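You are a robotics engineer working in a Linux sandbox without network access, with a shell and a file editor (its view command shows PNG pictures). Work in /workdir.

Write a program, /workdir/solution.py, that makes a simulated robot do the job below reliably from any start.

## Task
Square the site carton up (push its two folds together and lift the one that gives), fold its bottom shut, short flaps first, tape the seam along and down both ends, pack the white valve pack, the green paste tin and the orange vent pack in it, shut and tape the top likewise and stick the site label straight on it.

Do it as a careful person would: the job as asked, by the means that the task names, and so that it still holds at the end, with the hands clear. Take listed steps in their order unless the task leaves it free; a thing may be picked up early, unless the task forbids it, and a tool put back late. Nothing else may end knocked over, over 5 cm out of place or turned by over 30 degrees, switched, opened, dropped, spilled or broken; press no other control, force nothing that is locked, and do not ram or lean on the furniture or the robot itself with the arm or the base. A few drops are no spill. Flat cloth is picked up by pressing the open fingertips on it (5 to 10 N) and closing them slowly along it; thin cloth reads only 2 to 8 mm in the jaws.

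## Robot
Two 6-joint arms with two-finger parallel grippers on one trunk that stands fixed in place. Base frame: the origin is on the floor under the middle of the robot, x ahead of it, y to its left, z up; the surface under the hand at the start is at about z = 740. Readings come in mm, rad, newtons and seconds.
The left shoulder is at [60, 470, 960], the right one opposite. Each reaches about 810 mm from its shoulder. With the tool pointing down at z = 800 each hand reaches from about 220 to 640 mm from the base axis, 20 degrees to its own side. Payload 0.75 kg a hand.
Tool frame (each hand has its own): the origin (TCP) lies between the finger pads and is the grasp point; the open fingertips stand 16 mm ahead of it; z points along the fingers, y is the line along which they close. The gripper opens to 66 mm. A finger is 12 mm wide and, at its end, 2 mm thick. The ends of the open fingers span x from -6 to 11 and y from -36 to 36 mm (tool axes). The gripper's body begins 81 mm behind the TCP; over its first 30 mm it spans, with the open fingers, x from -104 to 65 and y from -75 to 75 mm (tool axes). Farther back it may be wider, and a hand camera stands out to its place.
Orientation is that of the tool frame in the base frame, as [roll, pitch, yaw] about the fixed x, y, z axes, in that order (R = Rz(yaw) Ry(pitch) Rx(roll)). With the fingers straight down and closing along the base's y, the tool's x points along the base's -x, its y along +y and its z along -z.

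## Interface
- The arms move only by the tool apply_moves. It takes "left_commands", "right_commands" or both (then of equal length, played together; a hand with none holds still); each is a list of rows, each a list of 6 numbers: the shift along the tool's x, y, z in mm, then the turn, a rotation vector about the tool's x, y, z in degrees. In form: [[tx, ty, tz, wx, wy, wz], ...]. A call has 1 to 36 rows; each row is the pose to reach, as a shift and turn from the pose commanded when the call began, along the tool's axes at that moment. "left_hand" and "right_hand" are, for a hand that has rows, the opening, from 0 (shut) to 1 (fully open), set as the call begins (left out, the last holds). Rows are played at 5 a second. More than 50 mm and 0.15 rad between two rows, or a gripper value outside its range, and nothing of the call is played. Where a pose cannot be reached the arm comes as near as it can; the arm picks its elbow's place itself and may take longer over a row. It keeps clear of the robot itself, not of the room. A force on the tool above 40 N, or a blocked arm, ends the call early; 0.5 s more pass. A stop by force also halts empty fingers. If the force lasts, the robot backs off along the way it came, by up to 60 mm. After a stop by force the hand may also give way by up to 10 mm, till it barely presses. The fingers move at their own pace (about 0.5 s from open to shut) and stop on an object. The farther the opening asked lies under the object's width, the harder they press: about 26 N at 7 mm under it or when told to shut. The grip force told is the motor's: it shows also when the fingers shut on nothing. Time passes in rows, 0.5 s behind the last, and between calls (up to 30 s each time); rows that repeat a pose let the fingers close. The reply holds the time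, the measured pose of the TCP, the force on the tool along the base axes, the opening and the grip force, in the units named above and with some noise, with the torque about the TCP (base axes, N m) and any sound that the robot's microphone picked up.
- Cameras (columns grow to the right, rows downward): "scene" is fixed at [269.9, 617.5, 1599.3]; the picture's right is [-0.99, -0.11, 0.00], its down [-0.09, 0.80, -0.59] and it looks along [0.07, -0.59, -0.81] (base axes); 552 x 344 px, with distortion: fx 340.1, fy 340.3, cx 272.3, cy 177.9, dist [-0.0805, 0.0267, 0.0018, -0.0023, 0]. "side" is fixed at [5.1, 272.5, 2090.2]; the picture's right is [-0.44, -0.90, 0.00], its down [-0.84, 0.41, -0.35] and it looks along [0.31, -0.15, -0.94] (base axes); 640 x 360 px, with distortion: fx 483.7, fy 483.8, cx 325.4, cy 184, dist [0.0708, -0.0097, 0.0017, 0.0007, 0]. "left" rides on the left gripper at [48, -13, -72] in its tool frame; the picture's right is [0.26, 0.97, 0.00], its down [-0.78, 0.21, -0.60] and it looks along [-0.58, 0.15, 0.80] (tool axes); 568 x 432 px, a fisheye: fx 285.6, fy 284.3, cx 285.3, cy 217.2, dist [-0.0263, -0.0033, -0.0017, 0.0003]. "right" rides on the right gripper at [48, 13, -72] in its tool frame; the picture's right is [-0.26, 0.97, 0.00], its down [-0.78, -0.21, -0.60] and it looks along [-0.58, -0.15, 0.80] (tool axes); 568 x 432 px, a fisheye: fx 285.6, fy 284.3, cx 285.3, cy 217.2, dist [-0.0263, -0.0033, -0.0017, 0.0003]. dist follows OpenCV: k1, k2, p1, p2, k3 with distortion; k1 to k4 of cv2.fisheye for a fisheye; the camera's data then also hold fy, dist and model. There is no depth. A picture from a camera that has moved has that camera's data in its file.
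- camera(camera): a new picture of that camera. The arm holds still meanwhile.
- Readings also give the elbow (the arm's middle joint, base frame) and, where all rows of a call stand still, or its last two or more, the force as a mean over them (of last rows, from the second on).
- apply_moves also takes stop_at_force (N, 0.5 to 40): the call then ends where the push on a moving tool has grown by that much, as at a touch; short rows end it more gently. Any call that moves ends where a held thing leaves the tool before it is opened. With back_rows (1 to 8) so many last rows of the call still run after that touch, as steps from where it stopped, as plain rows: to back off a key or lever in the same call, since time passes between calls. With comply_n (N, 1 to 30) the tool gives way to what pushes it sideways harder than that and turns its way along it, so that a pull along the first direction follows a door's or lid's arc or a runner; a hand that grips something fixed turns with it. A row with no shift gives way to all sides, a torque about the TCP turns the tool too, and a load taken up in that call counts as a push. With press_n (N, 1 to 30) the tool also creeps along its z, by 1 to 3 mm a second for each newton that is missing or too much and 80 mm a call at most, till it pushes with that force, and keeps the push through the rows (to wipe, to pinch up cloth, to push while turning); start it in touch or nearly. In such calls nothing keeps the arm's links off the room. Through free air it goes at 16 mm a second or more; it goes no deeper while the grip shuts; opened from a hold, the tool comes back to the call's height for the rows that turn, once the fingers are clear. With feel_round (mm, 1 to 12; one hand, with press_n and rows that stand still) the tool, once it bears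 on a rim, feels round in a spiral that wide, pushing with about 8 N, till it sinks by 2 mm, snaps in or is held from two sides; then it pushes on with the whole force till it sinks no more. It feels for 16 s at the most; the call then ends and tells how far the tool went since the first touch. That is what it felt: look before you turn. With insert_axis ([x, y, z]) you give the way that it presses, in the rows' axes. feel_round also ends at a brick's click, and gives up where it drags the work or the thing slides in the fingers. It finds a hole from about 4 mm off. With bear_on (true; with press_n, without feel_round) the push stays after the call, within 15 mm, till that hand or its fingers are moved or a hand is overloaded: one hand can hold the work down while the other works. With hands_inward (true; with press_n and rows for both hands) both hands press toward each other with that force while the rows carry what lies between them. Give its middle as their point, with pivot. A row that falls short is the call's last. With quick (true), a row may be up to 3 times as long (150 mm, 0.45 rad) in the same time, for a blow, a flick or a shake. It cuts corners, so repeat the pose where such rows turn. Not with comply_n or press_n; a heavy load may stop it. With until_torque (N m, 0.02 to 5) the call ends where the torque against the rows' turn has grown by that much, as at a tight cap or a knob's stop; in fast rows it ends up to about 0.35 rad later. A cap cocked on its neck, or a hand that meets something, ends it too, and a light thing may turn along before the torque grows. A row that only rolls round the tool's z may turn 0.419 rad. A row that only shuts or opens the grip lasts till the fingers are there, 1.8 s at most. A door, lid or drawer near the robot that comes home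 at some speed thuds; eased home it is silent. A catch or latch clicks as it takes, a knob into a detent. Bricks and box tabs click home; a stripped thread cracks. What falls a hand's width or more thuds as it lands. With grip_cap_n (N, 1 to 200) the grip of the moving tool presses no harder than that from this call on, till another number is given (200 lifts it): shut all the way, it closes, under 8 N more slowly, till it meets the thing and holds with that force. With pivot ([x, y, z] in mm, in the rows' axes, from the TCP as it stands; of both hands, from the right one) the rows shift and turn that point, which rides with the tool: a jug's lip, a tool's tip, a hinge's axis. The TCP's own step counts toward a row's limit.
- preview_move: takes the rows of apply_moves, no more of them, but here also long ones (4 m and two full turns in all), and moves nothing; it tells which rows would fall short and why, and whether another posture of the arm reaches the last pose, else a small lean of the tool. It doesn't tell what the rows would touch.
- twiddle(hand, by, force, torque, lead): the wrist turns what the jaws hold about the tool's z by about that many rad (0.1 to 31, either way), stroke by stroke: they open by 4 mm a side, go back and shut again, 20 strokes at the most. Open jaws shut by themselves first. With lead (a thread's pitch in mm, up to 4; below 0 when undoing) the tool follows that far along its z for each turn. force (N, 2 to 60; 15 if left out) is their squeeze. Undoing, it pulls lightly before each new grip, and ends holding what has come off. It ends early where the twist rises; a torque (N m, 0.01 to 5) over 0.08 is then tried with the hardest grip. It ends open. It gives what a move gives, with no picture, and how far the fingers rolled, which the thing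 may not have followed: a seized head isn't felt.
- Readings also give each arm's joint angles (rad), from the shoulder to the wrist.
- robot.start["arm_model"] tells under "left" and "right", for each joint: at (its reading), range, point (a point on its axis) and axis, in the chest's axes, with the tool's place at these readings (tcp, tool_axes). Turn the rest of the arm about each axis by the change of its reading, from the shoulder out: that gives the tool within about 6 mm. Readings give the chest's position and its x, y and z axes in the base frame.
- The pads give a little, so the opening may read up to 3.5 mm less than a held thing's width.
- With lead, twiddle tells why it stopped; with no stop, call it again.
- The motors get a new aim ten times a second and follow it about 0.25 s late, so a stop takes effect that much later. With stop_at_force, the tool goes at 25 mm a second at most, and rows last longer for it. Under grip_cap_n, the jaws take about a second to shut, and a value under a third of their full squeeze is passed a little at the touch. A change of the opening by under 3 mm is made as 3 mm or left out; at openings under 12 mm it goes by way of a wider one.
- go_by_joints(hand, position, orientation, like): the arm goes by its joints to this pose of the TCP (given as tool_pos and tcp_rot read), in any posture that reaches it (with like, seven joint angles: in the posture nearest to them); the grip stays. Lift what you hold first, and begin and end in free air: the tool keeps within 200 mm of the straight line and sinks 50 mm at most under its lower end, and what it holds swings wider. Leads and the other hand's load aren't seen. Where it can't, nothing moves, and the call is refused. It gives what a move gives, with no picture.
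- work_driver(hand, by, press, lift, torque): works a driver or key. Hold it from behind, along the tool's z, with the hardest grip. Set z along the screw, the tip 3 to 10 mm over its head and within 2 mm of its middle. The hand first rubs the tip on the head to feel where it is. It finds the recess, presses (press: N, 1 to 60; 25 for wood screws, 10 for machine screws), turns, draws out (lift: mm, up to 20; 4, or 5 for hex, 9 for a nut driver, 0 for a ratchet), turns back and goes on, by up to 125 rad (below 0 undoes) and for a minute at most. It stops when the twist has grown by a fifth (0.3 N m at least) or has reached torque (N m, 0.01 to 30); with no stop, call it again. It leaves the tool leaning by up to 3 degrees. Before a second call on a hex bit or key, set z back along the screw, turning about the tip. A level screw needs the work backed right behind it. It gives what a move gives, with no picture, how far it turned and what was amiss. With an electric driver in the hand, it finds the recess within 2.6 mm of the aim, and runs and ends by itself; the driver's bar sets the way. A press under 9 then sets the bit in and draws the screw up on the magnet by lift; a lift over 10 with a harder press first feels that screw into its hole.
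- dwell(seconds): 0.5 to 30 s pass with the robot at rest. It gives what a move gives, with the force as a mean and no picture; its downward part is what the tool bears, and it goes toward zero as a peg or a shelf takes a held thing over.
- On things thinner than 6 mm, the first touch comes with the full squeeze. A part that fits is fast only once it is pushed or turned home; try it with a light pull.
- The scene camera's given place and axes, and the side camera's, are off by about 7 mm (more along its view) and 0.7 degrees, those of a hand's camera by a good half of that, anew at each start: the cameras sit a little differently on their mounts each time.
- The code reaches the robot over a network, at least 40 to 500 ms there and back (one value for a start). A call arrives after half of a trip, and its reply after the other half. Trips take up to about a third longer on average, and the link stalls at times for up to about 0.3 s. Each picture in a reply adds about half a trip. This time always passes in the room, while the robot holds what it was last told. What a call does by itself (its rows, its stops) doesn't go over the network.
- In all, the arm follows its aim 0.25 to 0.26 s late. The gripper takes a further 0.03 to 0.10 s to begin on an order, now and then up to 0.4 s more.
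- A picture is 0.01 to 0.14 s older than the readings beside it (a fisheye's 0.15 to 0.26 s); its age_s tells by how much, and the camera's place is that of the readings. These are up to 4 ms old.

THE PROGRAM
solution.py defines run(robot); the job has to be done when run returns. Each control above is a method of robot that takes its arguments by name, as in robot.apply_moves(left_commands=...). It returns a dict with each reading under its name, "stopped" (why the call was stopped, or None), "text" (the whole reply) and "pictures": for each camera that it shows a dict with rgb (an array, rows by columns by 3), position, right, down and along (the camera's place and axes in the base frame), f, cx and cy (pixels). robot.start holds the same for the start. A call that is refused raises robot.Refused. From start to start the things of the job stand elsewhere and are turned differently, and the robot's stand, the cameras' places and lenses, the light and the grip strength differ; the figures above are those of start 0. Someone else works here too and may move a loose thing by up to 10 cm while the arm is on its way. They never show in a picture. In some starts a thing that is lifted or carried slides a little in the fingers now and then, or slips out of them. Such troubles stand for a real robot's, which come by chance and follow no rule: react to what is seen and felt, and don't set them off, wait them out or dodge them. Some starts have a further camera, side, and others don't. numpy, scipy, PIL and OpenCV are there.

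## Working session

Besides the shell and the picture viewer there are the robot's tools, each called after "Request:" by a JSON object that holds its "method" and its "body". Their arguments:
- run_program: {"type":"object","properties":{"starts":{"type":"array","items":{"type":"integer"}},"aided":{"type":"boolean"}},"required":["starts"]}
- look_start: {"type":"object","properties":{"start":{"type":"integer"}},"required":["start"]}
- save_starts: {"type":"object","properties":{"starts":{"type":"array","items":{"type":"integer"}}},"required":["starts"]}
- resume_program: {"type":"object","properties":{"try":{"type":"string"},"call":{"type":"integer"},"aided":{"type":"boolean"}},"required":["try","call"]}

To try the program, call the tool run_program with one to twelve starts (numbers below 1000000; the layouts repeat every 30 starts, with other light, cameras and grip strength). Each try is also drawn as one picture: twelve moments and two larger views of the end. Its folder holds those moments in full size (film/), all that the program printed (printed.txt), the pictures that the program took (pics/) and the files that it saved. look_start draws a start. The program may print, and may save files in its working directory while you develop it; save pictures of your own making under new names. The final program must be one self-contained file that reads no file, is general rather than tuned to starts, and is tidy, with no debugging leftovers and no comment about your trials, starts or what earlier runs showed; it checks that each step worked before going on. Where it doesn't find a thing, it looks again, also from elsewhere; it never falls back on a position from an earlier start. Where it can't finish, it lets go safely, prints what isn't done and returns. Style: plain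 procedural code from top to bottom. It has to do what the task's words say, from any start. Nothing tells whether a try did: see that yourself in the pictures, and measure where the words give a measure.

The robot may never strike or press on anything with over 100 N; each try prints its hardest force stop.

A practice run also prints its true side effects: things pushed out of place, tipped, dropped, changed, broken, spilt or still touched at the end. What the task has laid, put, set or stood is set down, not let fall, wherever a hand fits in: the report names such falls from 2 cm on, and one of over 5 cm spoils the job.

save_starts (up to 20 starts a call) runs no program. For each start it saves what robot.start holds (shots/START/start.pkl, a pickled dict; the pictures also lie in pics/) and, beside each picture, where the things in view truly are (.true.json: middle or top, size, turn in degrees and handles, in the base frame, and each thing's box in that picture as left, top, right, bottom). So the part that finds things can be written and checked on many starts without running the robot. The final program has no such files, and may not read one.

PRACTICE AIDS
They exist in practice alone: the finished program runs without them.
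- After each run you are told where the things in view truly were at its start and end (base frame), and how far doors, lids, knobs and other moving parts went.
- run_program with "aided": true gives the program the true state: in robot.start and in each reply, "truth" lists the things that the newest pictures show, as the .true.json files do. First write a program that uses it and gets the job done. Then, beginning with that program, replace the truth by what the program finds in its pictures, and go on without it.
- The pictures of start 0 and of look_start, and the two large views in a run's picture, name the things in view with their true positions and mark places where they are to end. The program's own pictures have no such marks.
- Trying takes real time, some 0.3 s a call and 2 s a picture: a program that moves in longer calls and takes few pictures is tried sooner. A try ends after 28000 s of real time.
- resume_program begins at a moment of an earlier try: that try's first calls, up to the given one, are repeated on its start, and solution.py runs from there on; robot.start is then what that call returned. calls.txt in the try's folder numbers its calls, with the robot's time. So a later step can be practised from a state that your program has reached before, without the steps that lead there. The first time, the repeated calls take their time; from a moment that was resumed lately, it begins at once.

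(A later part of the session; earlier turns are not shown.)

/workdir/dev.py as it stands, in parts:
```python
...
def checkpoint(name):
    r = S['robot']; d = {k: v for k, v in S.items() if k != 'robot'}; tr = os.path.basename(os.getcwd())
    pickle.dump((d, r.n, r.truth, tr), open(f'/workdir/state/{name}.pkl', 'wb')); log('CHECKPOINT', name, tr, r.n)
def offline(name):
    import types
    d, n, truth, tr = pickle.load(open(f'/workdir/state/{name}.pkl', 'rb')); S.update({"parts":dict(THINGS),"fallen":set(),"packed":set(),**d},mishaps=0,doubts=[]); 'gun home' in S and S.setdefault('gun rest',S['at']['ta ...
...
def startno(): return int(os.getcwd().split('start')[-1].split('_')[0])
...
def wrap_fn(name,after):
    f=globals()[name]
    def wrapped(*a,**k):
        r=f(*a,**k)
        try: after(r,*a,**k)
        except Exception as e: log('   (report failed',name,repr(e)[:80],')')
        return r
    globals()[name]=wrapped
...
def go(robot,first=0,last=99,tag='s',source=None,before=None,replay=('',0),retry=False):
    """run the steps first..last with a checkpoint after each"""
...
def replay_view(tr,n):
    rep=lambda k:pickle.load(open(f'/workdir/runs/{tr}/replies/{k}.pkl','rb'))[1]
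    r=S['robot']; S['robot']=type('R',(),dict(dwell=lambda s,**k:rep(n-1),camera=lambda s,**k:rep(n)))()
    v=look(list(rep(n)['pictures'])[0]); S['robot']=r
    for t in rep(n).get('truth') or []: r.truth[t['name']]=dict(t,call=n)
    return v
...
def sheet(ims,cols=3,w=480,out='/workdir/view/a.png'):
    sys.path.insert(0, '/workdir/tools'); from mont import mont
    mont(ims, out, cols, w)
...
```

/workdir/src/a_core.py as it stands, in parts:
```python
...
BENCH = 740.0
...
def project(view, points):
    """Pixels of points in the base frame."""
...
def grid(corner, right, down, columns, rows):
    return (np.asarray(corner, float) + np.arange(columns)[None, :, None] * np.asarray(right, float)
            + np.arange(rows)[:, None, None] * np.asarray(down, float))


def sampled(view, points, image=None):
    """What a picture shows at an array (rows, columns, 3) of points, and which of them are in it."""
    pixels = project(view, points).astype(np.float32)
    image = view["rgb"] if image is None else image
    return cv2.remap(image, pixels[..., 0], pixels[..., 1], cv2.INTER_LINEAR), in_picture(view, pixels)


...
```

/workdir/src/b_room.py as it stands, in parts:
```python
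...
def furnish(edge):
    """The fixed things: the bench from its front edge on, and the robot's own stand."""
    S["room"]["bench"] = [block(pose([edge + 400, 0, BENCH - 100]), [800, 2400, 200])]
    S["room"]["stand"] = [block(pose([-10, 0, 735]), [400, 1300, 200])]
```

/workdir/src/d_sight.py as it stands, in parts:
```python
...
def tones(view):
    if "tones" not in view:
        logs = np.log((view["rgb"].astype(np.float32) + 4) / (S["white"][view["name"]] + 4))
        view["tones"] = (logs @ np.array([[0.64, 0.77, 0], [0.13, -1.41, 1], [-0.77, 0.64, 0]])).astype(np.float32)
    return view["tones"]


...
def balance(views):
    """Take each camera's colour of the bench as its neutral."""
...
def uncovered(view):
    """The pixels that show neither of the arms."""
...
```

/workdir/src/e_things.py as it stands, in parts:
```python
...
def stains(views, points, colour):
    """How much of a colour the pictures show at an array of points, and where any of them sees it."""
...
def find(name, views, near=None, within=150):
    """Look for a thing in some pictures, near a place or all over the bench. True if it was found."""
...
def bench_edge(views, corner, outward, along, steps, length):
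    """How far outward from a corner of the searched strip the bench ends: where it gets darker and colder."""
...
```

```bash
cd /workdir && cat tools/findall.py; cat tools/fake.py | head -50; ls runs/088_start34 | head -20; ls runs | tail -30; df -h . | tail -1; nproc
```

```text
import sys; sys.path.insert(0,'/workdir')
from dev import *
NM={'flat carton':'site carton','feeder':'site label','tape gun':'blue tape gun','leaflet':'carton leaflet','valve pack':'white valve pack','paste tin':'green paste tin','vent pack':'orange vent pack'}
def truthpose(T,name):
    t=T.get(NM[name])
    if not t: return None
    G=placed(*t['centre'][:2],t['yaw'])
    return {'flat carton':G@pose(75*X),'feeder':G@spun(90*Z),'leaflet':G@spun(90*Z)@pose(-96*X)}.get(name,G)
if __name__=='__main__':
  for n in map(int,sys.argv[1:]) if sys.argv[1:] else range(30):
    T,V=survey_views(n); H=[v for v in V if v['name'] in SIDE]; S['at']={}; S['room']={}; S['fixed']={}; t0=time.time()
    S['edge']=420-bench_edge(H,(420,-550),-X,Y,85,900); S['left edge']=280+bench_edge(H,(S['edge']+20,280),Y,X,130,400); furnish(S['edge'])
    s=f"{n:2d} {S['edge']:.0f} {S['left edge']:.0f}"; E=[]; Q=[]
    for name in THINGS:
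        ok=find(name,H); G=truthpose(T,name); Q.append(S['quality'])
        E.append(np.r_[(S['at'][name]-G)[:2,3],wrap(yaw_of(S['at'][name])-yaw_of(G),180)*(name!='paste tin')] if ok and G is not None else np.full(3,np.nan))
        if not ok: s+=' MISSING '+name
    E=np.array(E); c=np.nanmedian(E,0)
    s+=' common %4.1f %4.1f dev'%tuple(c[:2])+''.join(' %3.1f'%x for x in np.hypot(*(E-c)[:,:2].T))+' yaw %.1f'%np.nanmax(abs(E[:,2]))+' q '+' '.join('%.0f%.0f'%(min(9,q[0]*10),min(9,q[1]*10)) for q in Q)+' gap %.2f'%min(q[0]+q[1]-q[2] for q in Q[4:])
    print(s,'%.0fs'%(time.time()-t0),flush=True)
    pickle.dump({k:S[k] for k in('at','room','edge','left edge','fixed','white')},open(f'/workdir/data/found{n}.pkl','wb'))
import sys; sys.path.insert(0,'/workdir')
import dev; from dev import *
class Fake:
    class Refused(Exception): pass
    def __init__(s,tr,n,hook=None): s.tr=tr; s.n=n; s.hook=hook; s.truth={}
    def __getattr__(s,k):
        def g(**kw):
            s.n+=1; kind,r=pickle.load(open(f'/workdir/runs/{s.tr}/replies/{s.n}.pkl','rb'))
            if kind=='camera' and 'scene' in r['pictures']: return g(**kw)
            assert kind==k,(s.n,kind,k)
            for t in r.get('truth') or []: s.truth[t['name']]=dict(t,call=s.n)
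            if s.hook: s.hook(k,kw,r)
            return r
        return g
calls.txt
film
film.png
fit614.pkl
fit630.pkl
fit640.pkl
log.txt
pics
printed.txt
replies
solution.py
trace.txt
081_start20
081_start21
081_start22
081_start23
081_start24
081_start25
081_start26
081_start27
081_start28
081_start29
082_start13
083_start13
084_start13
085_start2
086_start13
086_start17
086_start2
086_start21
086_start4
087_start13
087_start17
087_start2
087_start21
087_start4
088_start17
088_start21
088_start34
088_start4
088_start47
pack048.py
/dev/vda        252G   12G   70G  15% /
2
```

```bash
cd /workdir && cat src/z_run.py; grep -n "def look" -A28 src/a_core.py
```

```text
# ---------------------------------------------------------------- the job

def put_gun_back():
    if "tape gun" in S["fallen"] or np.abs(gap(S["at"]["tape gun"], S["gun home"])).max() > 20:
        take_gun()
        lay_gun(around(S["gun home"]))


def park():
    for hand in SIDE:
        travel(hand, PARKED, grip={hand: 66})


STEPS = (("look the bench over", take_stock), ("make room", prepare_squaring),
         ("square the carton up", square_up), ("stand it up", stand_up),
         ("fold its bottom shut", lambda: shut_end(138)), ("tape the bottom", lambda: tape_shut("bottom", 138)), ("turn it over", turn_over),
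         *((f"pack the {name}", lambda name=name: pack(name)) for name in GOODS),
         ("fold its top shut", lambda: shut_end(130)), ("tape the top", lambda: tape_shut("top", 130)), ("stick the label on", stick_label),
         ("put the tape gun back", put_gun_back), ("clear the hands", park))


def lift_clear(hand):
    """Take a hand away from what it touches: straight up out of the carton, or else back along its fingers."""
    T = tool(hand)
    inside = "carton" in S and (np.abs(at(inv(S["carton"]["K"]) @ T, TIP)) < [105, 70, 50]).all()
    withdraw(hand, *((0, 170) if inside else (70, 60)), 50)


def let_go():
    """After a mishap: stop pushing, put down what is still held, and take both hands clear."""
    if any(S["push"][hand].any() for hand in SIDE):
        bear({hand: 0 * Z for hand in SIDE})
    take_readings(S["robot"].dwell(seconds=1.5))
    for hand in SIDE:
        trust_reading(hand)
    holder, name, taken = S.get("in hand", (None, None, None))
    if holder and opening(holder) < 12:
        del S["in hand"]
        S["at"][name] = placed(*(tool(holder) @ inv(taken))[:2, 3], 0)
        S["fallen"].add(name)
        holder = None
    for hand in SIDE:
        if hand != holder:
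            carry(hand)
            set_grip(hand, min(66, opening(hand) + 24), grip_cap_n=200)
            if np.abs(joints(hand) - PARKED).max() > 0.1:
                lift_clear(hand)
    if holder:
        withdraw(holder, 0, 170 if name in GOODS and "carton" in S else 40)
        if name in GOODS:
            travel(holder, shifted(S["at"][name] @ taken, 30 * Z), speed=130)
            set_down(S["at"][name])
        else:
            lay_gun(around(S["at"][name]))
    park()


def gather():
    """Find again what has slipped out of a hand. A gun that cannot be laid right is left, so that other steps can go on."""
    for name in sorted(S["fallen"] & set(GOODS)):
        if "carton" in S and see_carton(S["carton"]) and seen_inside(name):
            S["packed"].add(name)
        else:
            search(name)
        S["fallen"].remove(name)
    if "tape gun" in S["fallen"] and S.setdefault("gun tries", 0) < 3:
        S["gun tries"] += 1
        recover_gun()
        S["gun tries"] = 0


def attempt(step):
    """Do a step; after a mishap, free the hands and begin it anew from what is then seen."""
    for S["mishaps"] in range(6):
        try:
            gather()
            return step()
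        except (Trouble, S["robot"].Refused) as trouble:
            print("Mishap:", trouble)
            for _ in range(3):
                try:
                    let_go()
                    break
                except (Trouble, S["robot"].Refused) as further:
                    print("While letting go:", further)
    raise Trouble("too many mishaps")


def run(robot):
    begin(robot)
    for k, (name, step) in enumerate(STEPS):
        try:
            attempt(step)
        except Trouble:
            print("Not done:", "; ".join(name for name, _ in STEPS[k:]))
            return
    print("Not done for certain: " + "; ".join(S["doubts"]) if S["doubts"] else "The carton is packed, taped and labelled.")
388:def look(hand):
389-    """A new picture of a hand's camera, with its true place."""
390-    take_readings(S["robot"].dwell(seconds=0.5))
391-    view = dict(S["robot"].camera(camera=hand)["pictures"][hand], name=hand)
392-    q = from_motors(hand, told_place(view) @ inv(S["told_mount"][hand]))
393-    view["read"] = q if q is not None and np.abs(q - S["read"][hand]).max() < 0.03 else S["read"][hand]
394-    view["place"] = place_of(view)
395-    view["arms"] = np.vstack([arm_balls(arm, joints(arm), laden=False) for arm in SIDE])
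396-    return view
397-
398-
399-def project(view, points):
400-    """Pixels of points in the base frame."""
401-    points = np.asarray(points, float)
402-    x, y, z = at(inv(view["place"]), points.reshape(-1, 3)).T
403-    k = view["dist"]
404-    if view["model"] == "fisheye":
405-        r = np.hypot(x, y) + 1e-9
406-        t = np.arctan2(r, z)
407-        t2 = np.minimum(t * t, 2.5)
408-        g = t * (1 + t2 * (k[0] + t2 * (k[1] + t2 * (k[2] + t2 * k[3])))) / r
409-        u, v = x * g, y * g
410-    else:
411-        x, y = x / np.maximum(z, 1.0), y / np.maximum(z, 1.0)
412-        r2 = np.minimum(x * x + y * y, 1.5)
413-        g = 1 + r2 * (k[0] + r2 * (k[1] + r2 * k[4]))
414-        u = x * g + 2 * k[2] * x * y + k[3] * (r2 + 2 * x * x)
415-        v = y * g + 2 * k[3] * x * y + k[2] * (r2 + 2 * y * y)
416-    pixels = np.stack([u * view["f"] + view["cx"], v * view["fy"] + view["cy"]], -1)
```

```bash
cd /workdir && grep -n "def begin" -A22 src/a_core.py; ls runs/088_start34/replies | sort -n | head -3; ls shots | head -50 | tr '\n' ' '; ls state | wc -l
```

```text
362:def begin(robot):
363-    S.update(robot=robot, shoulder=dict(SHOULDER), mishaps=0, doubts=[], parts=dict(THINGS), fallen=set(), packed=set())
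364-    S.update({name: {} for name in ("read", "command", "aim", "push", "offset", "drag", "held", "load", "point",
365-                                    "mount", "told_mount", "white", "at", "room")})
366-    take_readings(robot.start)
367-    for hand in SIDE:
368-        S["offset"][hand] = S["drag"][hand] = np.zeros(6)
369-        carry(hand)
370-        S["mount"][hand] = S["told_mount"][hand] = (
371-            inv(read_pose(robot.start, hand)) @ told_place(robot.start["pictures"][hand]))
372-        trust_reading(hand)
373-
374-
375-# ---------------------------------------------------------------- the cameras
376-
377-def told_place(picture):
378-    u, _, v = np.linalg.svd(np.column_stack([picture["right"], picture["down"], picture["along"]]))
379-    return pose(picture["position"], u @ v)
380-
381-
382-def place_of(view):
383-    """Where the hand camera of a picture truly was."""
384-    hand = view["name"]
1.pkl
2.pkl
3.pkl
0 1 10 11 12 13 14 15 16 17 18 19 2 20 21 22 23 24 25 26 27 28 29 3 4 5 6 7 8 9 506
```

```bash
cd /workdir && cat > tools/resurvey.py <<'E'
"""usage: resurvey.py STATE [first last]: rebuild survey views from a try's replies and rate the finding"""
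import sys; sys.path.insert(0,'/workdir')
import dev; from dev import *
def views_of(state,first=None,last=None):
    T=offline(state); tr=S['robot'].tr; n=S['robot'].n
    ks=[k for k in range(first or 1,(last or n)+1) if pickle.load(open(f'/workdir/runs/{tr}/replies/{k}.pkl','rb'))[0]=='camera' and 'scene' not in pickle.load(open(f'/workdir/runs/{tr}/replies/{k}.pkl','rb'))[1]['pictures']]
    if first is None: ks=ks[-2*len(SURVEY):]
    return T,[replay_view(tr,k) for k in ks]
def top_tones(name,V):
    size,colour,centre,_=THINGS[name][0]; out=[]
    P=at(S['at'][name],np.array([[[centre[0]+x*size[0],centre[1]+y*size[1],centre[2]+size[2]/2] for x in(-.25,0,.25)] for y in(-.33,.33)]))
    for v in V:
        both,inside=sampled(v,P,np.dstack([tones(v),uncovered(v),v['rgb']]))
        ok=inside&(both[...,3]>.9)
        if ok.sum()>3: out.append((v['name'][0],np.linalg.norm(v['place'][:3,3]-P[0,0]),np.median(both[ok],0)))
    return out
if __name__=='__main__':
    T,V=views_of(sys.argv[1],*map(int,sys.argv[2:])); balance(V); print(S['white'],S['edge'],S['left edge'])
    for o in top_tones('vent pack',V): print(o[0],round(o[1]),np.round(o[2][:3]*100),o[2][4:])
    at_=dict(S['at']); S['at']={}; S['room']={}
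    S["edge"] = 420 - bench_edge(V, (420, -550), -X, Y, 85, 900)
    S["left edge"] = 280 + bench_edge(V, (S["edge"] + 20, 280), Y, X, 130, 400); furnish(S['edge']); print(S['edge'],S['left edge'])
    wrap_fn('spot',lambda r,*a,**k:print('   ',[(round(float(s),2),np.round(g)) for s,g in r]))
    for name in THINGS: print(name,dev.find(name,V),at_[name][:2,3])
E
python3 tools/resurvey.py t34_1 1 45
```

```text
{'right': array([116., 117., 105.], dtype=float32), 'left': array([140., 132., 116.], dtype=float32)} 241.5 494.5
l 407 [ 74.   4. -12.] [211.4 116.6  54.6]
l 321 [79.  2. -8.] [220.4 122.7  60. ]
l 302 [74.  5. -9.] [215.1 120.9  60.4]
l 352 [ 81.   1. -24.] [189.9 104.1  47.5]
r 848 [28. 13.  5.] [164.2 124.8  98.4]
r 461 [64.  9. -9.] [174.7 107.2  60.3]
241.5 494.5
    [(0.93, array([ 414., -152.,  -92.])), (0.69, array([ 410., -184.,  -92.])), (0.68, array([ 414., -120.,  -92.]))]
flat carton True [ 411.1 -154.5]
    [(0.61, array([530., 144.,   0.])), (0.38, array([562., 144.,   0.])), (0.26, array([546., 172., -72.]))]
feeder True [529.  145.9]
    [(0.53, array([ 410., -484.,   12.])), (0.27, array([ 446., -504.,   84.])), (0.25, array([ 450., -432., -114.]))]
tape gun True [ 413.8 -482.4]
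    [(0.51, array([ 702., -204.,    0.])), (0.45, array([ 702., -172.,    0.])), (0.43, array([ 702., -236.,    0.]))]
leaflet True [ 700.5 -196.3]
    [(0.57, array([234.,   8.,  80.])), (0.5, array([702., -28.,  50.])), (0.47, array([822., -52., -40.]))]
valve pack True [558.5 267.7]
    [(0.79, array([314.,  92.,   0.])), (0.14, array([326.,  64.,   0.])), (0.12, array([342., 104.,   0.]))]
paste tin True [313.7  90.4]
    [(0.29, array([578., 284., -90.])), (0.26, array([870., -72.,  30.])), (0.25, array([234., -24., -50.]))]
vent pack False [402.8 263.1]
```

```bash
cd /workdir && cat > /tmp/a.py <<'E'
import sys; sys.path.insert(0,'/workdir'); sys.path.insert(0,'/workdir/tools')
from resurvey import *
T,V=views_of('t34_1',1,45)
sheet([cv2.rotate(v['rgb'][:,:,::-1].copy(),cv2.ROTATE_180) for v in V if v['name']=='left'][:6],3,500)
print({k:(t['centre'],t['yaw']) for k,t in T.items() if 'pack' in k or 'tin' in k})
E
python3 /tmp/a.py
```

```text
{'white valve pack': ([558.0, 272.0, 759.0], -89.0), 'green paste tin': ([315.0, 92.0, 758.0], 2.0), 'orange vent pack': ([402.0, 265.0, 756.0], -163.0)}
```

View /workdir/view/a.png

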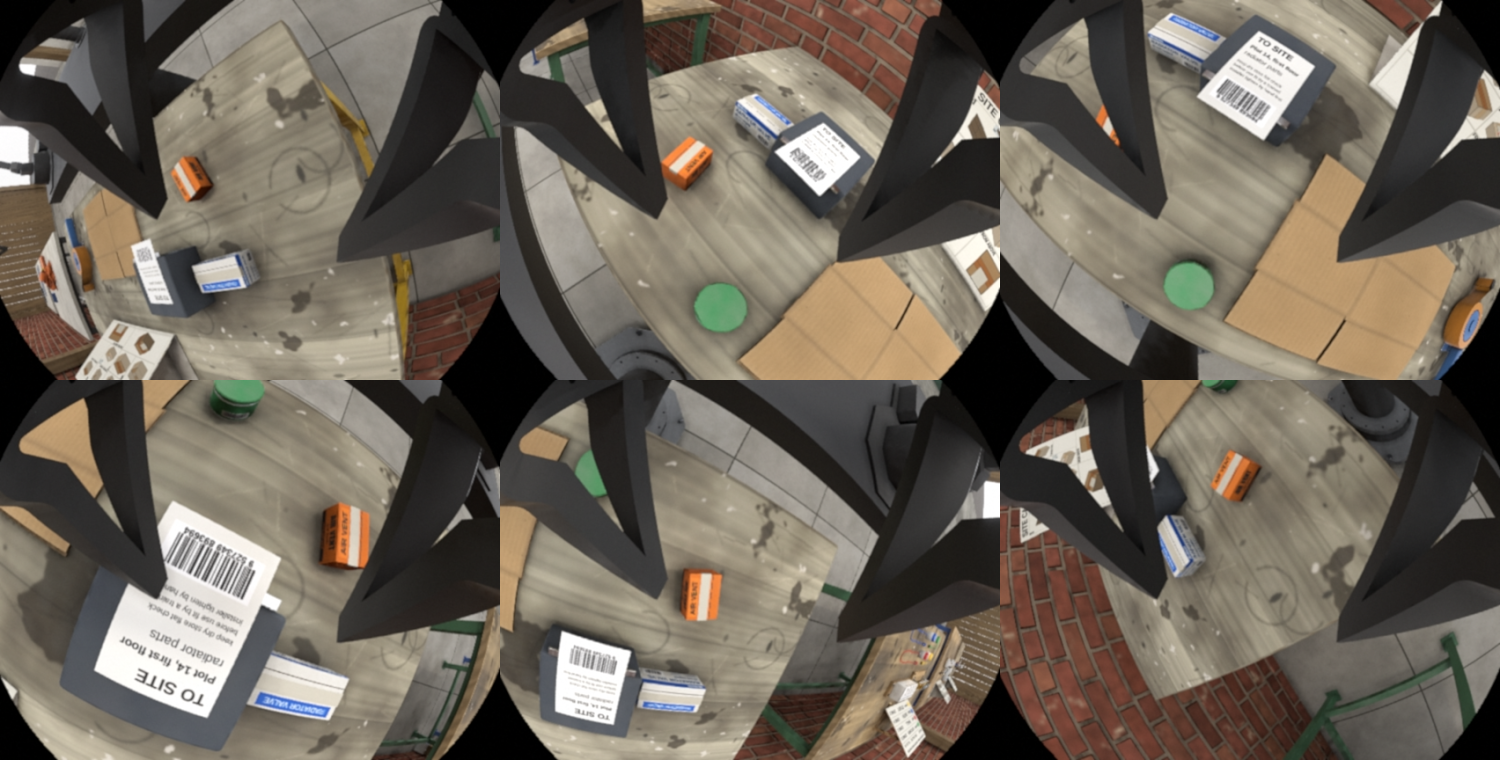

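Request:
{"method": "save_starts", "body": {"starts": [1000,1001,1002,1003,1004,1005,1006,1007,1008,1009,1010,1011,1012,1013,1014,1015,1016,1017,1018,1019]}}

```text
shots/1000: start.pkl, pics/000_scene.true.json, pics/000_right.true.json, pics/000_left.true.json, pics/000_side.true.json
shots/1001: start.pkl, pics/000_scene.true.json, pics/000_right.true.json, pics/000_left.true.json, pics/000_side.true.json
shots/1002: start.pkl, pics/000_scene.true.json, pics/000_right.true.json, pics/000_left.true.json, pics/000_side.true.json
shots/1003: start.pkl, pics/000_scene.true.json, pics/000_right.true.json, pics/000_left.true.json, pics/000_side.true.json
shots/1004: start.pkl, pics/000_scene.true.json, pics/000_right.true.json, pics/000_left.true.json, pics/000_side.true.json
shots/1005: start.pkl, pics/000_scene.true.json, pics/000_right.true.json, pics/000_left.true.json, pics/000_side.true.json
shots/1006: start.pkl, pics/000_scene.true.json, pics/000_right.true.json, pics/000_left.true.json, pics/000_side.true.json
shots/1007: start.pkl, pics/000_scene.true.json, pics/000_right.true.json, pics/000_left.true.json, pics/000_side.true.json
shots/1008: start.pkl, pics/000_scene.true.json, pics/000_right.true.json, pics/000_left.true.json, pics/000_side.true.json
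shots/1009: start.pkl, pics/000_scene.true.json, pics/000_right.true.json, pics/000_left.true.json, pics/000_side.true.json
shots/1010: start.pkl, pics/000_scene.true.json, pics/000_right.true.json, pics/000_left.true.json, pics/000_side.true.json
shots/1011: start.pkl, pics/000_scene.true.json, pics/000_right.true.json, pics/000_left.true.json, pics/000_side.true.json
shots/1012: start.pkl, pics/000_scene.true.json, pics/000_right.true.json, pics/000_left.true.json, pics/000_side.true.json
shots/1013: start.pkl, pics/000_scene.true.json, pics/000_right.true.json, pics/000_left.true.json, pics/000_side.true.json
shots/1014: start.pkl, pics/000_scene.true.json, pics/000_right.true.json, pics/000_left.true.json, pics/000_side.true.json
shots/1015: start.pkl, pics/000_scene.true.json, pics/000_right.true.json, pics/000_left.true.json, pics/000_side.true.json
shots/1016: start.pkl, pics/000_scene.true.json, pics/000_right.true.json, pics/000_left.true.json, pics/000_side.true.json
shots/1017: start.pkl, pics/000_scene.true.json, pics/000_right.true.json, pics/000_left.true.json, pics/000_side.true.json
shots/1018: start.pkl, pics/000_scene.true.json, pics/000_right.true.json, pics/000_left.true.json, pics/000_side.true.json
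shots/1019: start.pkl, pics/000_scene.true.json, pics/000_right.true.json, pics/000_left.true.json, pics/000_side.true.json
```

Request:
{"method": "save_starts", "body": {"starts": [1020,1021,1022,1023,1024,1025,1026,1027,1028,1029,1030,1031,1032,1033,1034,1035,1036,1037,1038,1039]}}

```text
shots/1020: start.pkl, pics/000_scene.true.json, pics/000_right.true.json, pics/000_left.true.json, pics/000_side.true.json
shots/1021: start.pkl, pics/000_scene.true.json, pics/000_right.true.json, pics/000_left.true.json, pics/000_side.true.json
shots/1022: start.pkl, pics/000_scene.true.json, pics/000_right.true.json, pics/000_left.true.json, pics/000_side.true.json
shots/1023: start.pkl, pics/000_scene.true.json, pics/000_right.true.json, pics/000_left.true.json, pics/000_side.true.json
shots/1024: start.pkl, pics/000_scene.true.json, pics/000_right.true.json, pics/000_left.true.json, pics/000_side.true.json
shots/1025: start.pkl, pics/000_scene.true.json, pics/000_right.true.json, pics/000_left.true.json, pics/000_side.true.json
shots/1026: start.pkl, pics/000_scene.true.json, pics/000_right.true.json, pics/000_left.true.json, pics/000_side.true.json
shots/1027: start.pkl, pics/000_scene.true.json, pics/000_right.true.json, pics/000_left.true.json, pics/000_side.true.json
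shots/1028: start.pkl, pics/000_scene.true.json, pics/000_right.true.json, pics/000_left.true.json, pics/000_side.true.json
shots/1029: start.pkl, pics/000_scene.true.json, pics/000_right.true.json, pics/000_left.true.json, pics/000_side.true.json
shots/1030: start.pkl, pics/000_scene.true.json, pics/000_right.true.json, pics/000_left.true.json, pics/000_side.true.json
shots/1031: start.pkl, pics/000_scene.true.json, pics/000_right.true.json, pics/000_left.true.json, pics/000_side.true.json
shots/1032: start.pkl, pics/000_scene.true.json, pics/000_right.true.json, pics/000_left.true.json, pics/000_side.true.json
shots/1033: start.pkl, pics/000_scene.true.json, pics/000_right.true.json, pics/000_left.true.json, pics/000_side.true.json
shots/1034: start.pkl, pics/000_scene.true.json, pics/000_right.true.json, pics/000_left.true.json, pics/000_side.true.json
shots/1035: start.pkl, pics/000_scene.true.json, pics/000_right.true.json, pics/000_left.true.json, pics/000_side.true.json
shots/1036: start.pkl, pics/000_scene.true.json, pics/000_right.true.json, pics/000_left.true.json, pics/000_side.true.json
shots/1037: start.pkl, pics/000_scene.true.json, pics/000_right.true.json, pics/000_left.true.json, pics/000_side.true.json
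shots/1038: start.pkl, pics/000_scene.true.json, pics/000_right.true.json, pics/000_left.true.json, pics/000_side.true.json
shots/1039: start.pkl, pics/000_scene.true.json, pics/000_right.true.json, pics/000_left.true.json, pics/000_side.true.json
```

```bash
cd /workdir && cat > /tmp/a.py <<'E'
import sys; sys.path.insert(0,'/workdir'); sys.path.insert(0,'/workdir/tools')
from resurvey import *
T,V=views_of('t34_1',1,45); balance(V)
for n in ('valve pack','feeder'):
  print(n)
  for o in top_tones(n,V): print(o[0],round(o[1]),np.round(o[2][:3]*100),o[2][4:])
E
python3 /tmp/a.py
```

```text
valve pack
l 359 [-28.   4.  38.] [182.8 196.4 215.2]
l 417 [-29.   5.  43.] [193.9 207.4 234.6]
l 346 [-28.   5.  40.] [185.1 198.9 224.4]
l 242 [-24.   5.  48.] [204.3 216.  237. ]
l 370 [-27.   5.  45.] [198.6 211.2 231.6]
r 885 [-13.   5.  63.] [211.4 223.8 230.2]
feeder
l 472 [-12.   4.  45.] [211.8 209.8 208.6]
l 313 [-13.   4.  49.] [220.  218.  216.6]
l 245 [-11.   4.  38.] [197.8 196.2 195. ]
l 145 [-11.   4.  22.] [170.9 168.9 166.4]
l 277 [-12.   4.  47.] [215.3 213.7 213. ]
r 711 [-14.   5.  57.] [199.  210.9 218.6]
```

```bash
cd /workdir && cat > /tmp/a.py <<'E'
import sys; sys.path.insert(0,'/workdir'); sys.path.insert(0,'/workdir/tools')
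from resurvey import *
T,V=views_of('t34_1',1,45); balance(V)
P=grid([190,-800,BENCH+35],4*X,4*Y,190,350); ims=[]
for c in('pale','orange'):
    f=stains(V,P,c)[0]; ims.append(cv2.cvtColor((f*255).astype(np.uint8).T[::-1,::-1].copy(),cv2.COLOR_GRAY2BGR))
for v in V:
    p=np.array([[[402,265,772.],[558,270,778.]]]); both,inside=sampled(v,p,np.dstack([tones(v),uncovered(v)])); way=p-v['place'][:3,3]
    print(v['name'],v['place'][:3,3],inside,both[0,:,3],(v["f"] * way[..., 2] / (way ** 2).sum(2)) ** 2,project(v,p[0]).ravel())
sheet(ims,1,1000)
E
python3 /tmp/a.py; grep -n "def sampled" -A14 src/a_core.py;  grep -n "def in_picture" -A8 src/a_core.py
```

```text
left [ 496.5  541.  1032.4] [[ True  True]] [1. 1.] [[0.2 0.3]] [356.9 228.3 320.3 117.6]
left [ 272.4   96.4 1029.7] [[ True  True]] [1. 1.] [[0.4 0.2]] [355.9 255.4 266.9 304.4]
left [ 380.6  116.1 1029.4] [[ True  True]] [0. 1.] [[0.7 0.4]] [447.7 284.9 358.  393.4]
left [515.4 133.2 959.7] [[ True  True]] [1. 1.] [[0.7 0.9]] [162.3 253.3 220.8  76. ]
left [ 346.3  127.8 1046.4] [[ True  True]] [1. 1.] [[0.6 0.3]] [333.6 183.7 370.6  68.7]
left [ 285.6  459.1 1029.8] [[ True  True]] [1. 0.] [[0.4 0.2]] [306.5 323.3 373.8 241.7]
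left [ 266.9  557.5 1042.2] [[False False]] [0. 0.] [[0.2 0.1]] [405.4 -44.9 304.4 -46.8]
right [ 493.1 -552.  1043. ] [[ True  True]] [1. 1.] [[0. 0.]] [116.3 163.  131.8 111.1]
right [ 274.6 -106.3 1038.2] [[False False]] [0. 1.] [[0.1 0.1]] [496.9 -19.7 540.   63.7]
right [ 385.5 -129.  1040.8] [[ True  True]] [1. 0.] [[0.1 0.1]] [470.3  75.9 513.3 163.6]
right [ 519.2 -151.4  959.6] [[False False]] [0. 0.] [[0.1 0.1]] [  0.9 434.  -73.5 338.3]
right [ 353.5 -142.9 1051. ] [[False False]] [0. 0.] [[0.1 0.1]] [-105.9  339.  -134.1  221.7]
right [ 275.2 -474.6 1030.8] [[False  True]] [0. 0.] [[0. 0.]] [161.4 470.8 124.8 425.4]
right [ 262.4 -557.2 1053.1] [[False False]] [0. 0.] [[0. 0.]] [ 124.5 -127.4  183.  -132.7]
434:def sampled(view, points, image=None):
435-    """What a picture shows at an array (rows, columns, 3) of points, and which of them are in it."""
436-    pixels = project(view, points).astype(np.float32)
437-    image = view["rgb"] if image is None else image
438-    return cv2.remap(image, pixels[..., 0], pixels[..., 1], cv2.INTER_LINEAR), in_picture(view, pixels)
439-
440-
441-# ---------------------------------------------------------------- calibration
442-
443-SURVEY = np.radians([[-26, 10, 110, 61, 65, 99], [53, 7, 100, 4, 60, 83], [34, 29, 74, 34, 82, 42],
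444-                     [47, 46, 59, -35, 83, -120], [66, 25, 86, -48, 99, -111], [36, -32, 154, -66, 50, -48],
445-                     [-57, -23, 141, 54, 66, 8]])
446-
447-
448-def bench_marks(view):
420:def in_picture(view, pixels, rim=4):
421-    rows, columns = view["rgb"].shape[:2]
422-    u, v = pixels[..., 0], pixels[..., 1]
423-    inside = (u > rim) & (v > rim) & (u < columns - 1 - rim) & (v < rows - 1 - rim)
424-    if view["model"] == "fisheye":
425-        inside &= np.hypot(u - view["cx"], v - view["cy"]) < 0.98 * view["f"] - rim
426-    return inside
427-
428-
```

View /workdir/view/a.png

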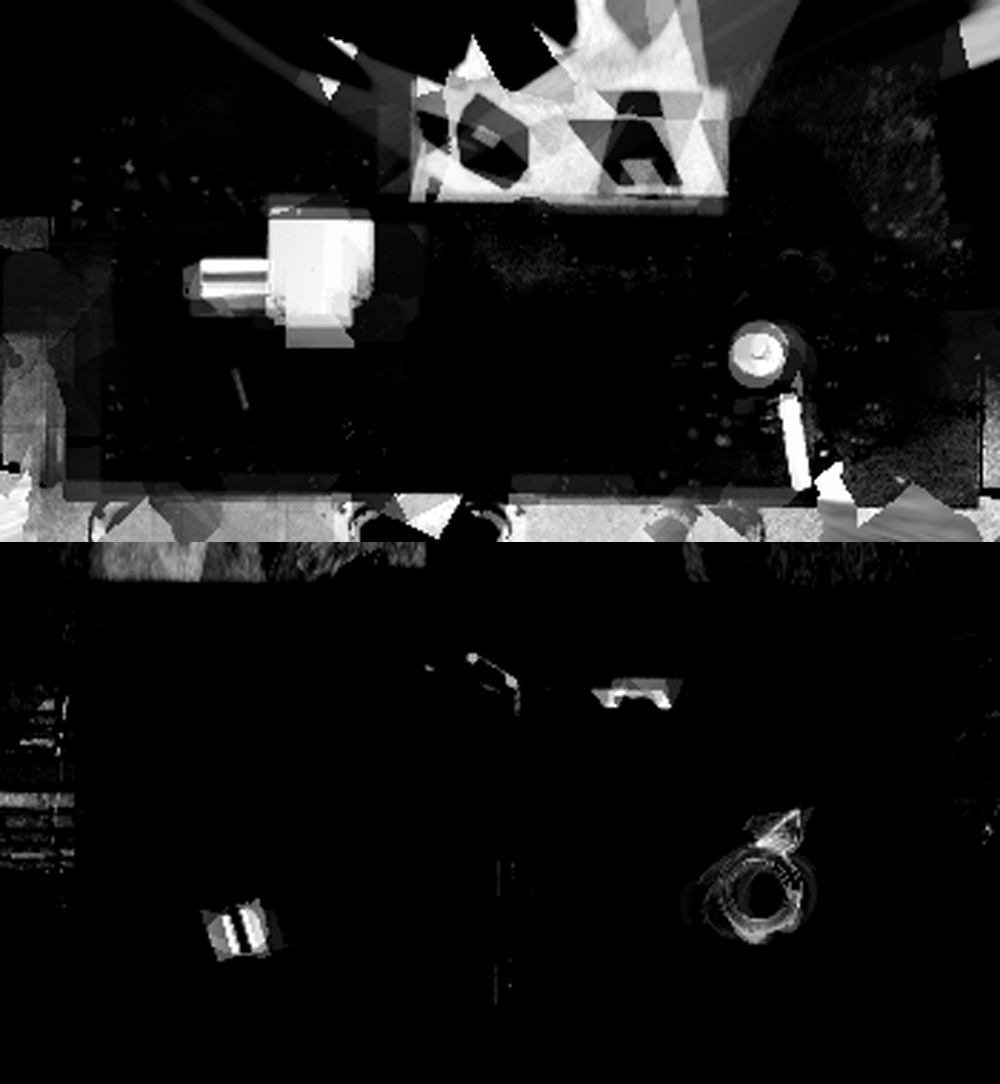

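```bash
cd /workdir && cat > /tmp/a.py <<'E'
import sys; sys.path.insert(0,'/workdir'); sys.path.insert(0,'/workdir/tools')
from dev import *
sheet([cv2.imread(f'shots/{n}/pics/000_scene.png')[40:300,60:400] for n in range(1000,1040)],8,240)
E
python3 /tmp/a.py
```

```text
(no output)
```

View /workdir/view/a.png

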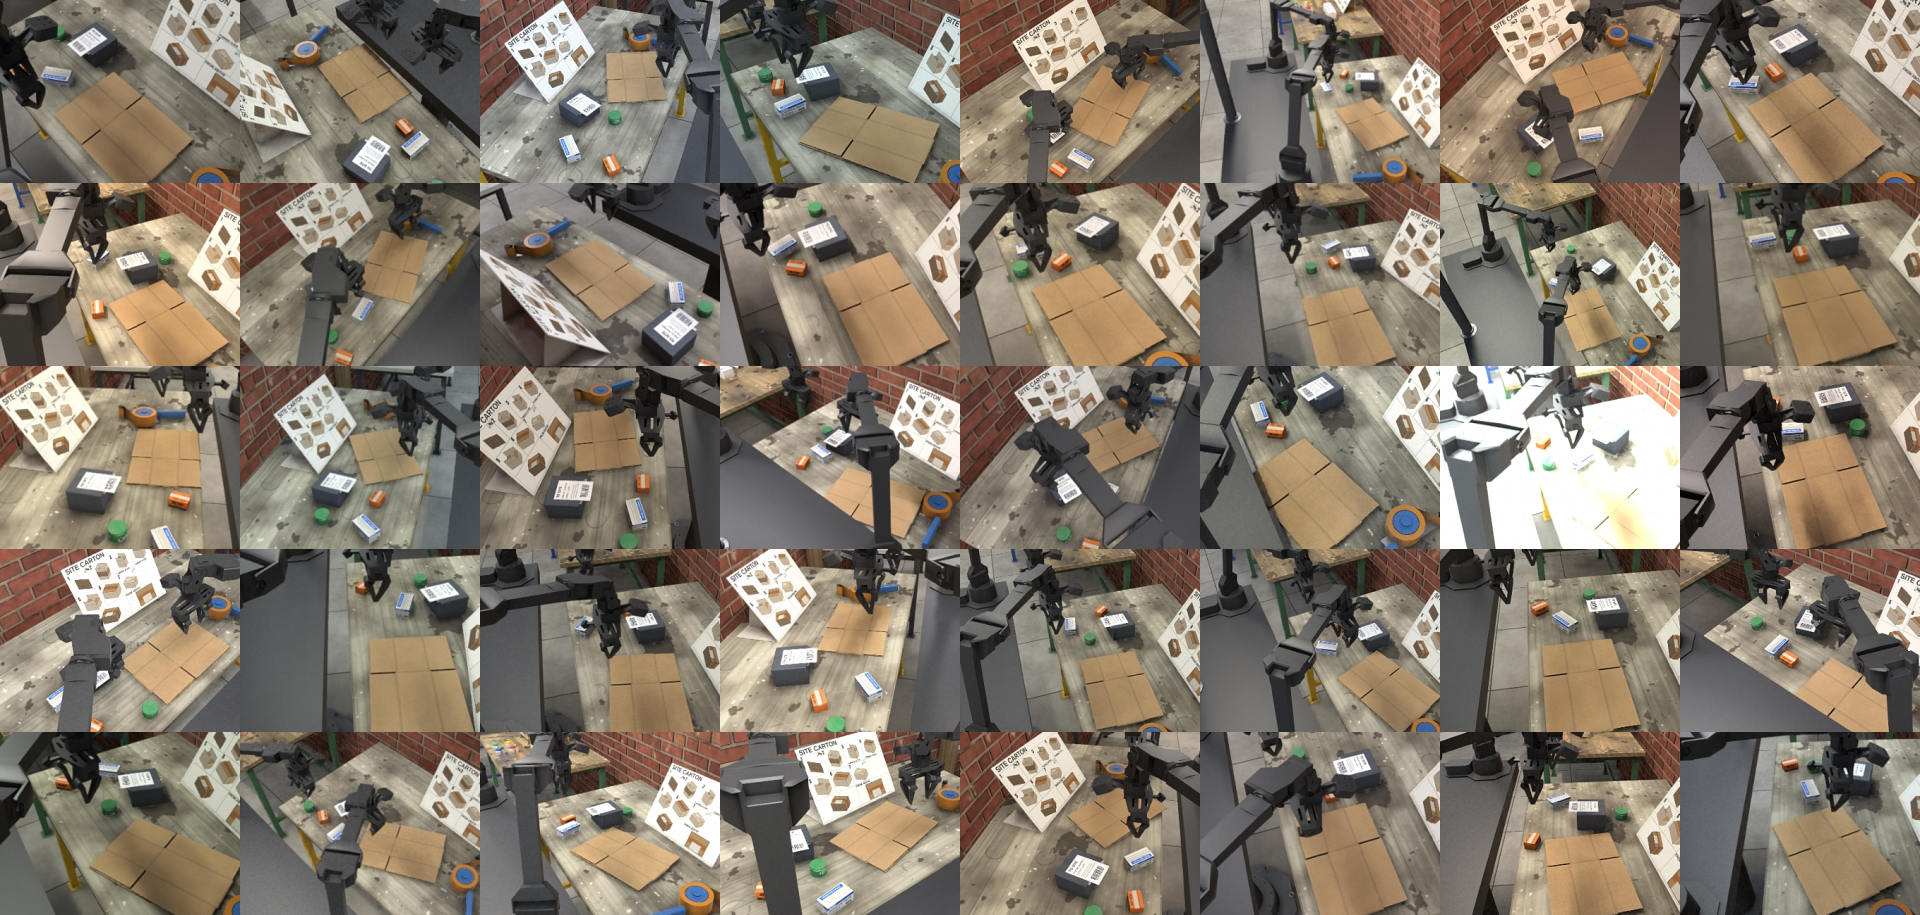

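```bash
cd /workdir && cat > /tmp/a.py <<'E'
import sys; sys.path.insert(0,'/workdir'); sys.path.insert(0,'/workdir/tools')
from dev import *
rows=[]
for n in [*range(30),*range(1000,1040)]:
  for h in SIDE:
    im=cv2.imread(f'shots/{n}/pics/000_{h}.png'); c=im[60:260,150:420].reshape(-1,3); c=c[c.min(1)>45]
    rows.append((n,h,np.median(c,0)[::-1],(c.max(1)>250).mean()))
rows.sort(key=lambda r:-r[2].sum())
for r in rows[:8]+rows[-6:]: print(r)
sheet([cv2.imread(f'shots/{r[0]}/pics/000_{r[1]}.png') for r in rows[:6]+rows[-4:]+[(1022,'left'),(1022,'right')]],4,380)
E
python3 /tmp/a.py
```

```text
(1022, 'left', array([228., 220., 188.]), np.float64(0.2807307999454627))
(1005, 'left', array([219., 207., 183.]), np.float64(0.15458496643253522))
(1007, 'left', array([199., 202., 184.]), np.float64(0.14993746091307067))
(1027, 'left', array([213., 194., 163.]), np.float64(0.1612485558344289))
(1011, 'left', array([209., 191., 168.]), np.float64(0.19266941899103818))
(1011, 'right', array([216., 186., 149.]), np.float64(0.1361083311206879))
(1027, 'right', array([214., 186., 145.]), np.float64(0.11621451352521951))
(28, 'left', array([192., 182., 162.]), np.float64(0.10525085696478653))
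(1004, 'right', array([163., 123.,  81.]), np.float64(0.0))
(2, 'left', array([134., 122., 106.]), np.float64(0.0))
(1006, 'left', array([130., 123., 102.]), np.float64(0.00029643431862454476))
(18, 'right', array([144., 119.,  90.]), np.float64(0.0))
(1020, 'left', array([125., 120., 106.]), np.float64(0.0))
(10, 'left', array([124., 120.,  99.]), np.float64(0.0))
```

View /workdir/view/a.png

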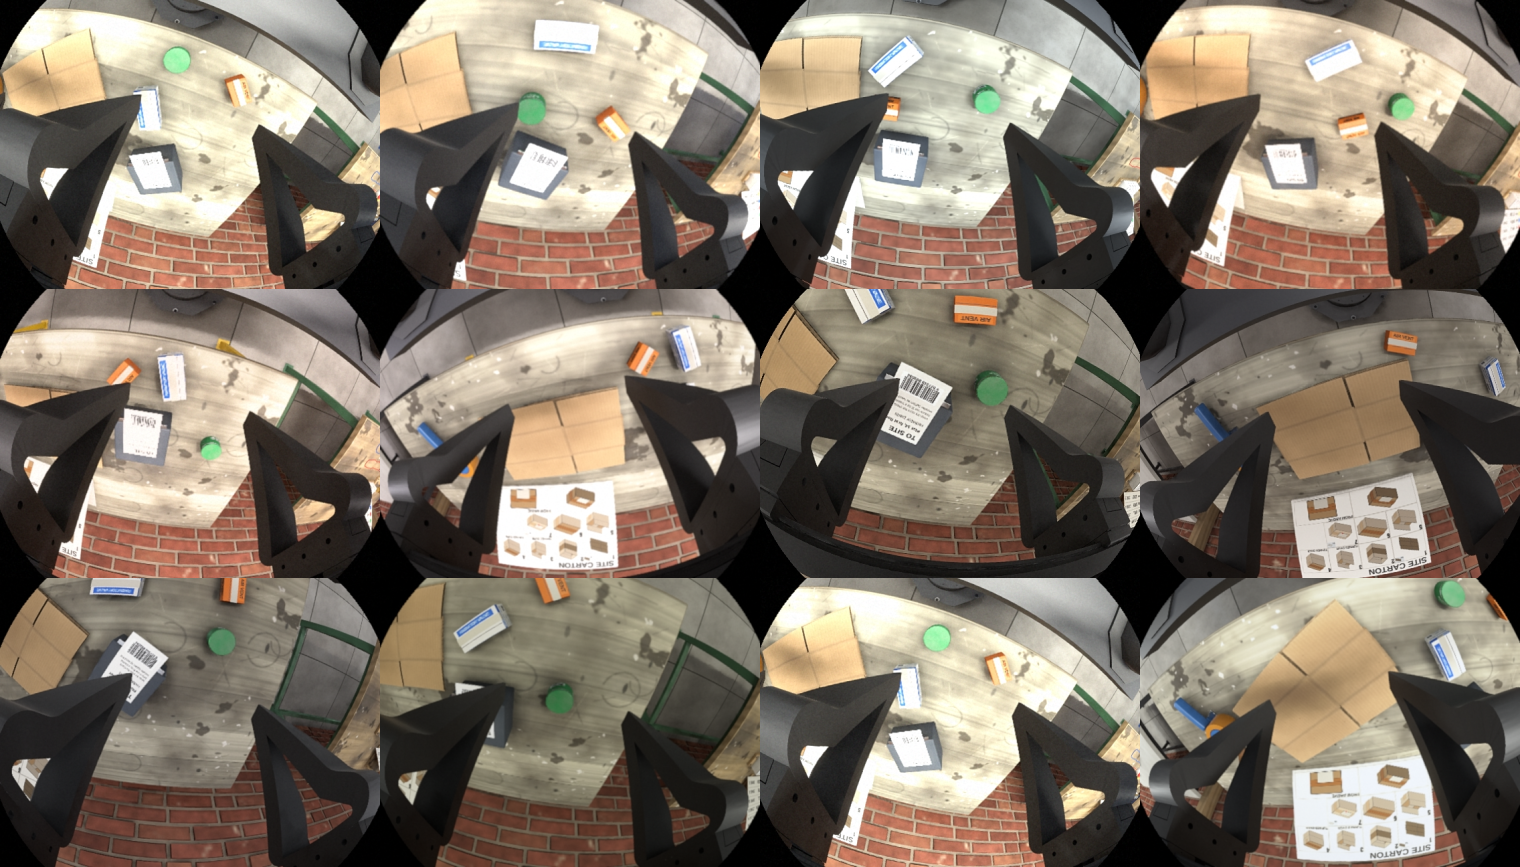

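```bash
cd /workdir && cat > solution.py <<'E'
import sys; sys.path.insert(0,'/workdir')
import dev
from dev import *
def before():
    def a(r):
        S['white']={}; checkpoint(f'cal{startno()}'); pickle.dump(r,open(f'/workdir/data/views{startno()}.pkl','wb'))
    wrap_fn('survey',a)
def run(robot): go(robot,0,0,tag='t',before=before)
E
ls data | head -80 | tr '\n' ' '
```

```text
found0.pkl found1.pkl found10.pkl found11.pkl found12.pkl found13.pkl found14.pkl found15.pkl found16.pkl found17.pkl found18.pkl found19.pkl found2.pkl found20.pkl found21.pkl found22.pkl found23.pkl found24.pkl found25.pkl found26.pkl found27.pkl found28.pkl found29.pkl found3.pkl found4.pkl found5.pkl found6.pkl found7.pkl found8.pkl found9.pkl m0.pkl m1.pkl m13.pkl m16.pkl m2.pkl m21.pkl m4.pkl m6.pkl m8.pkl upturned.pkl views0.pkl views1.pkl views10.pkl views11.pkl views12.pkl views13.pkl views14.pkl views15.pkl views16.pkl views17.pkl views18.pkl views19.pkl views2.pkl views20.pkl views21.pkl views22.pkl views23.pkl views24.pkl views25.pkl views26.pkl views27.pkl views28.pkl views29.pkl views3.pkl views4.pkl views5.pkl views6.pkl views7.pkl views8.pkl views9.pkl 
```

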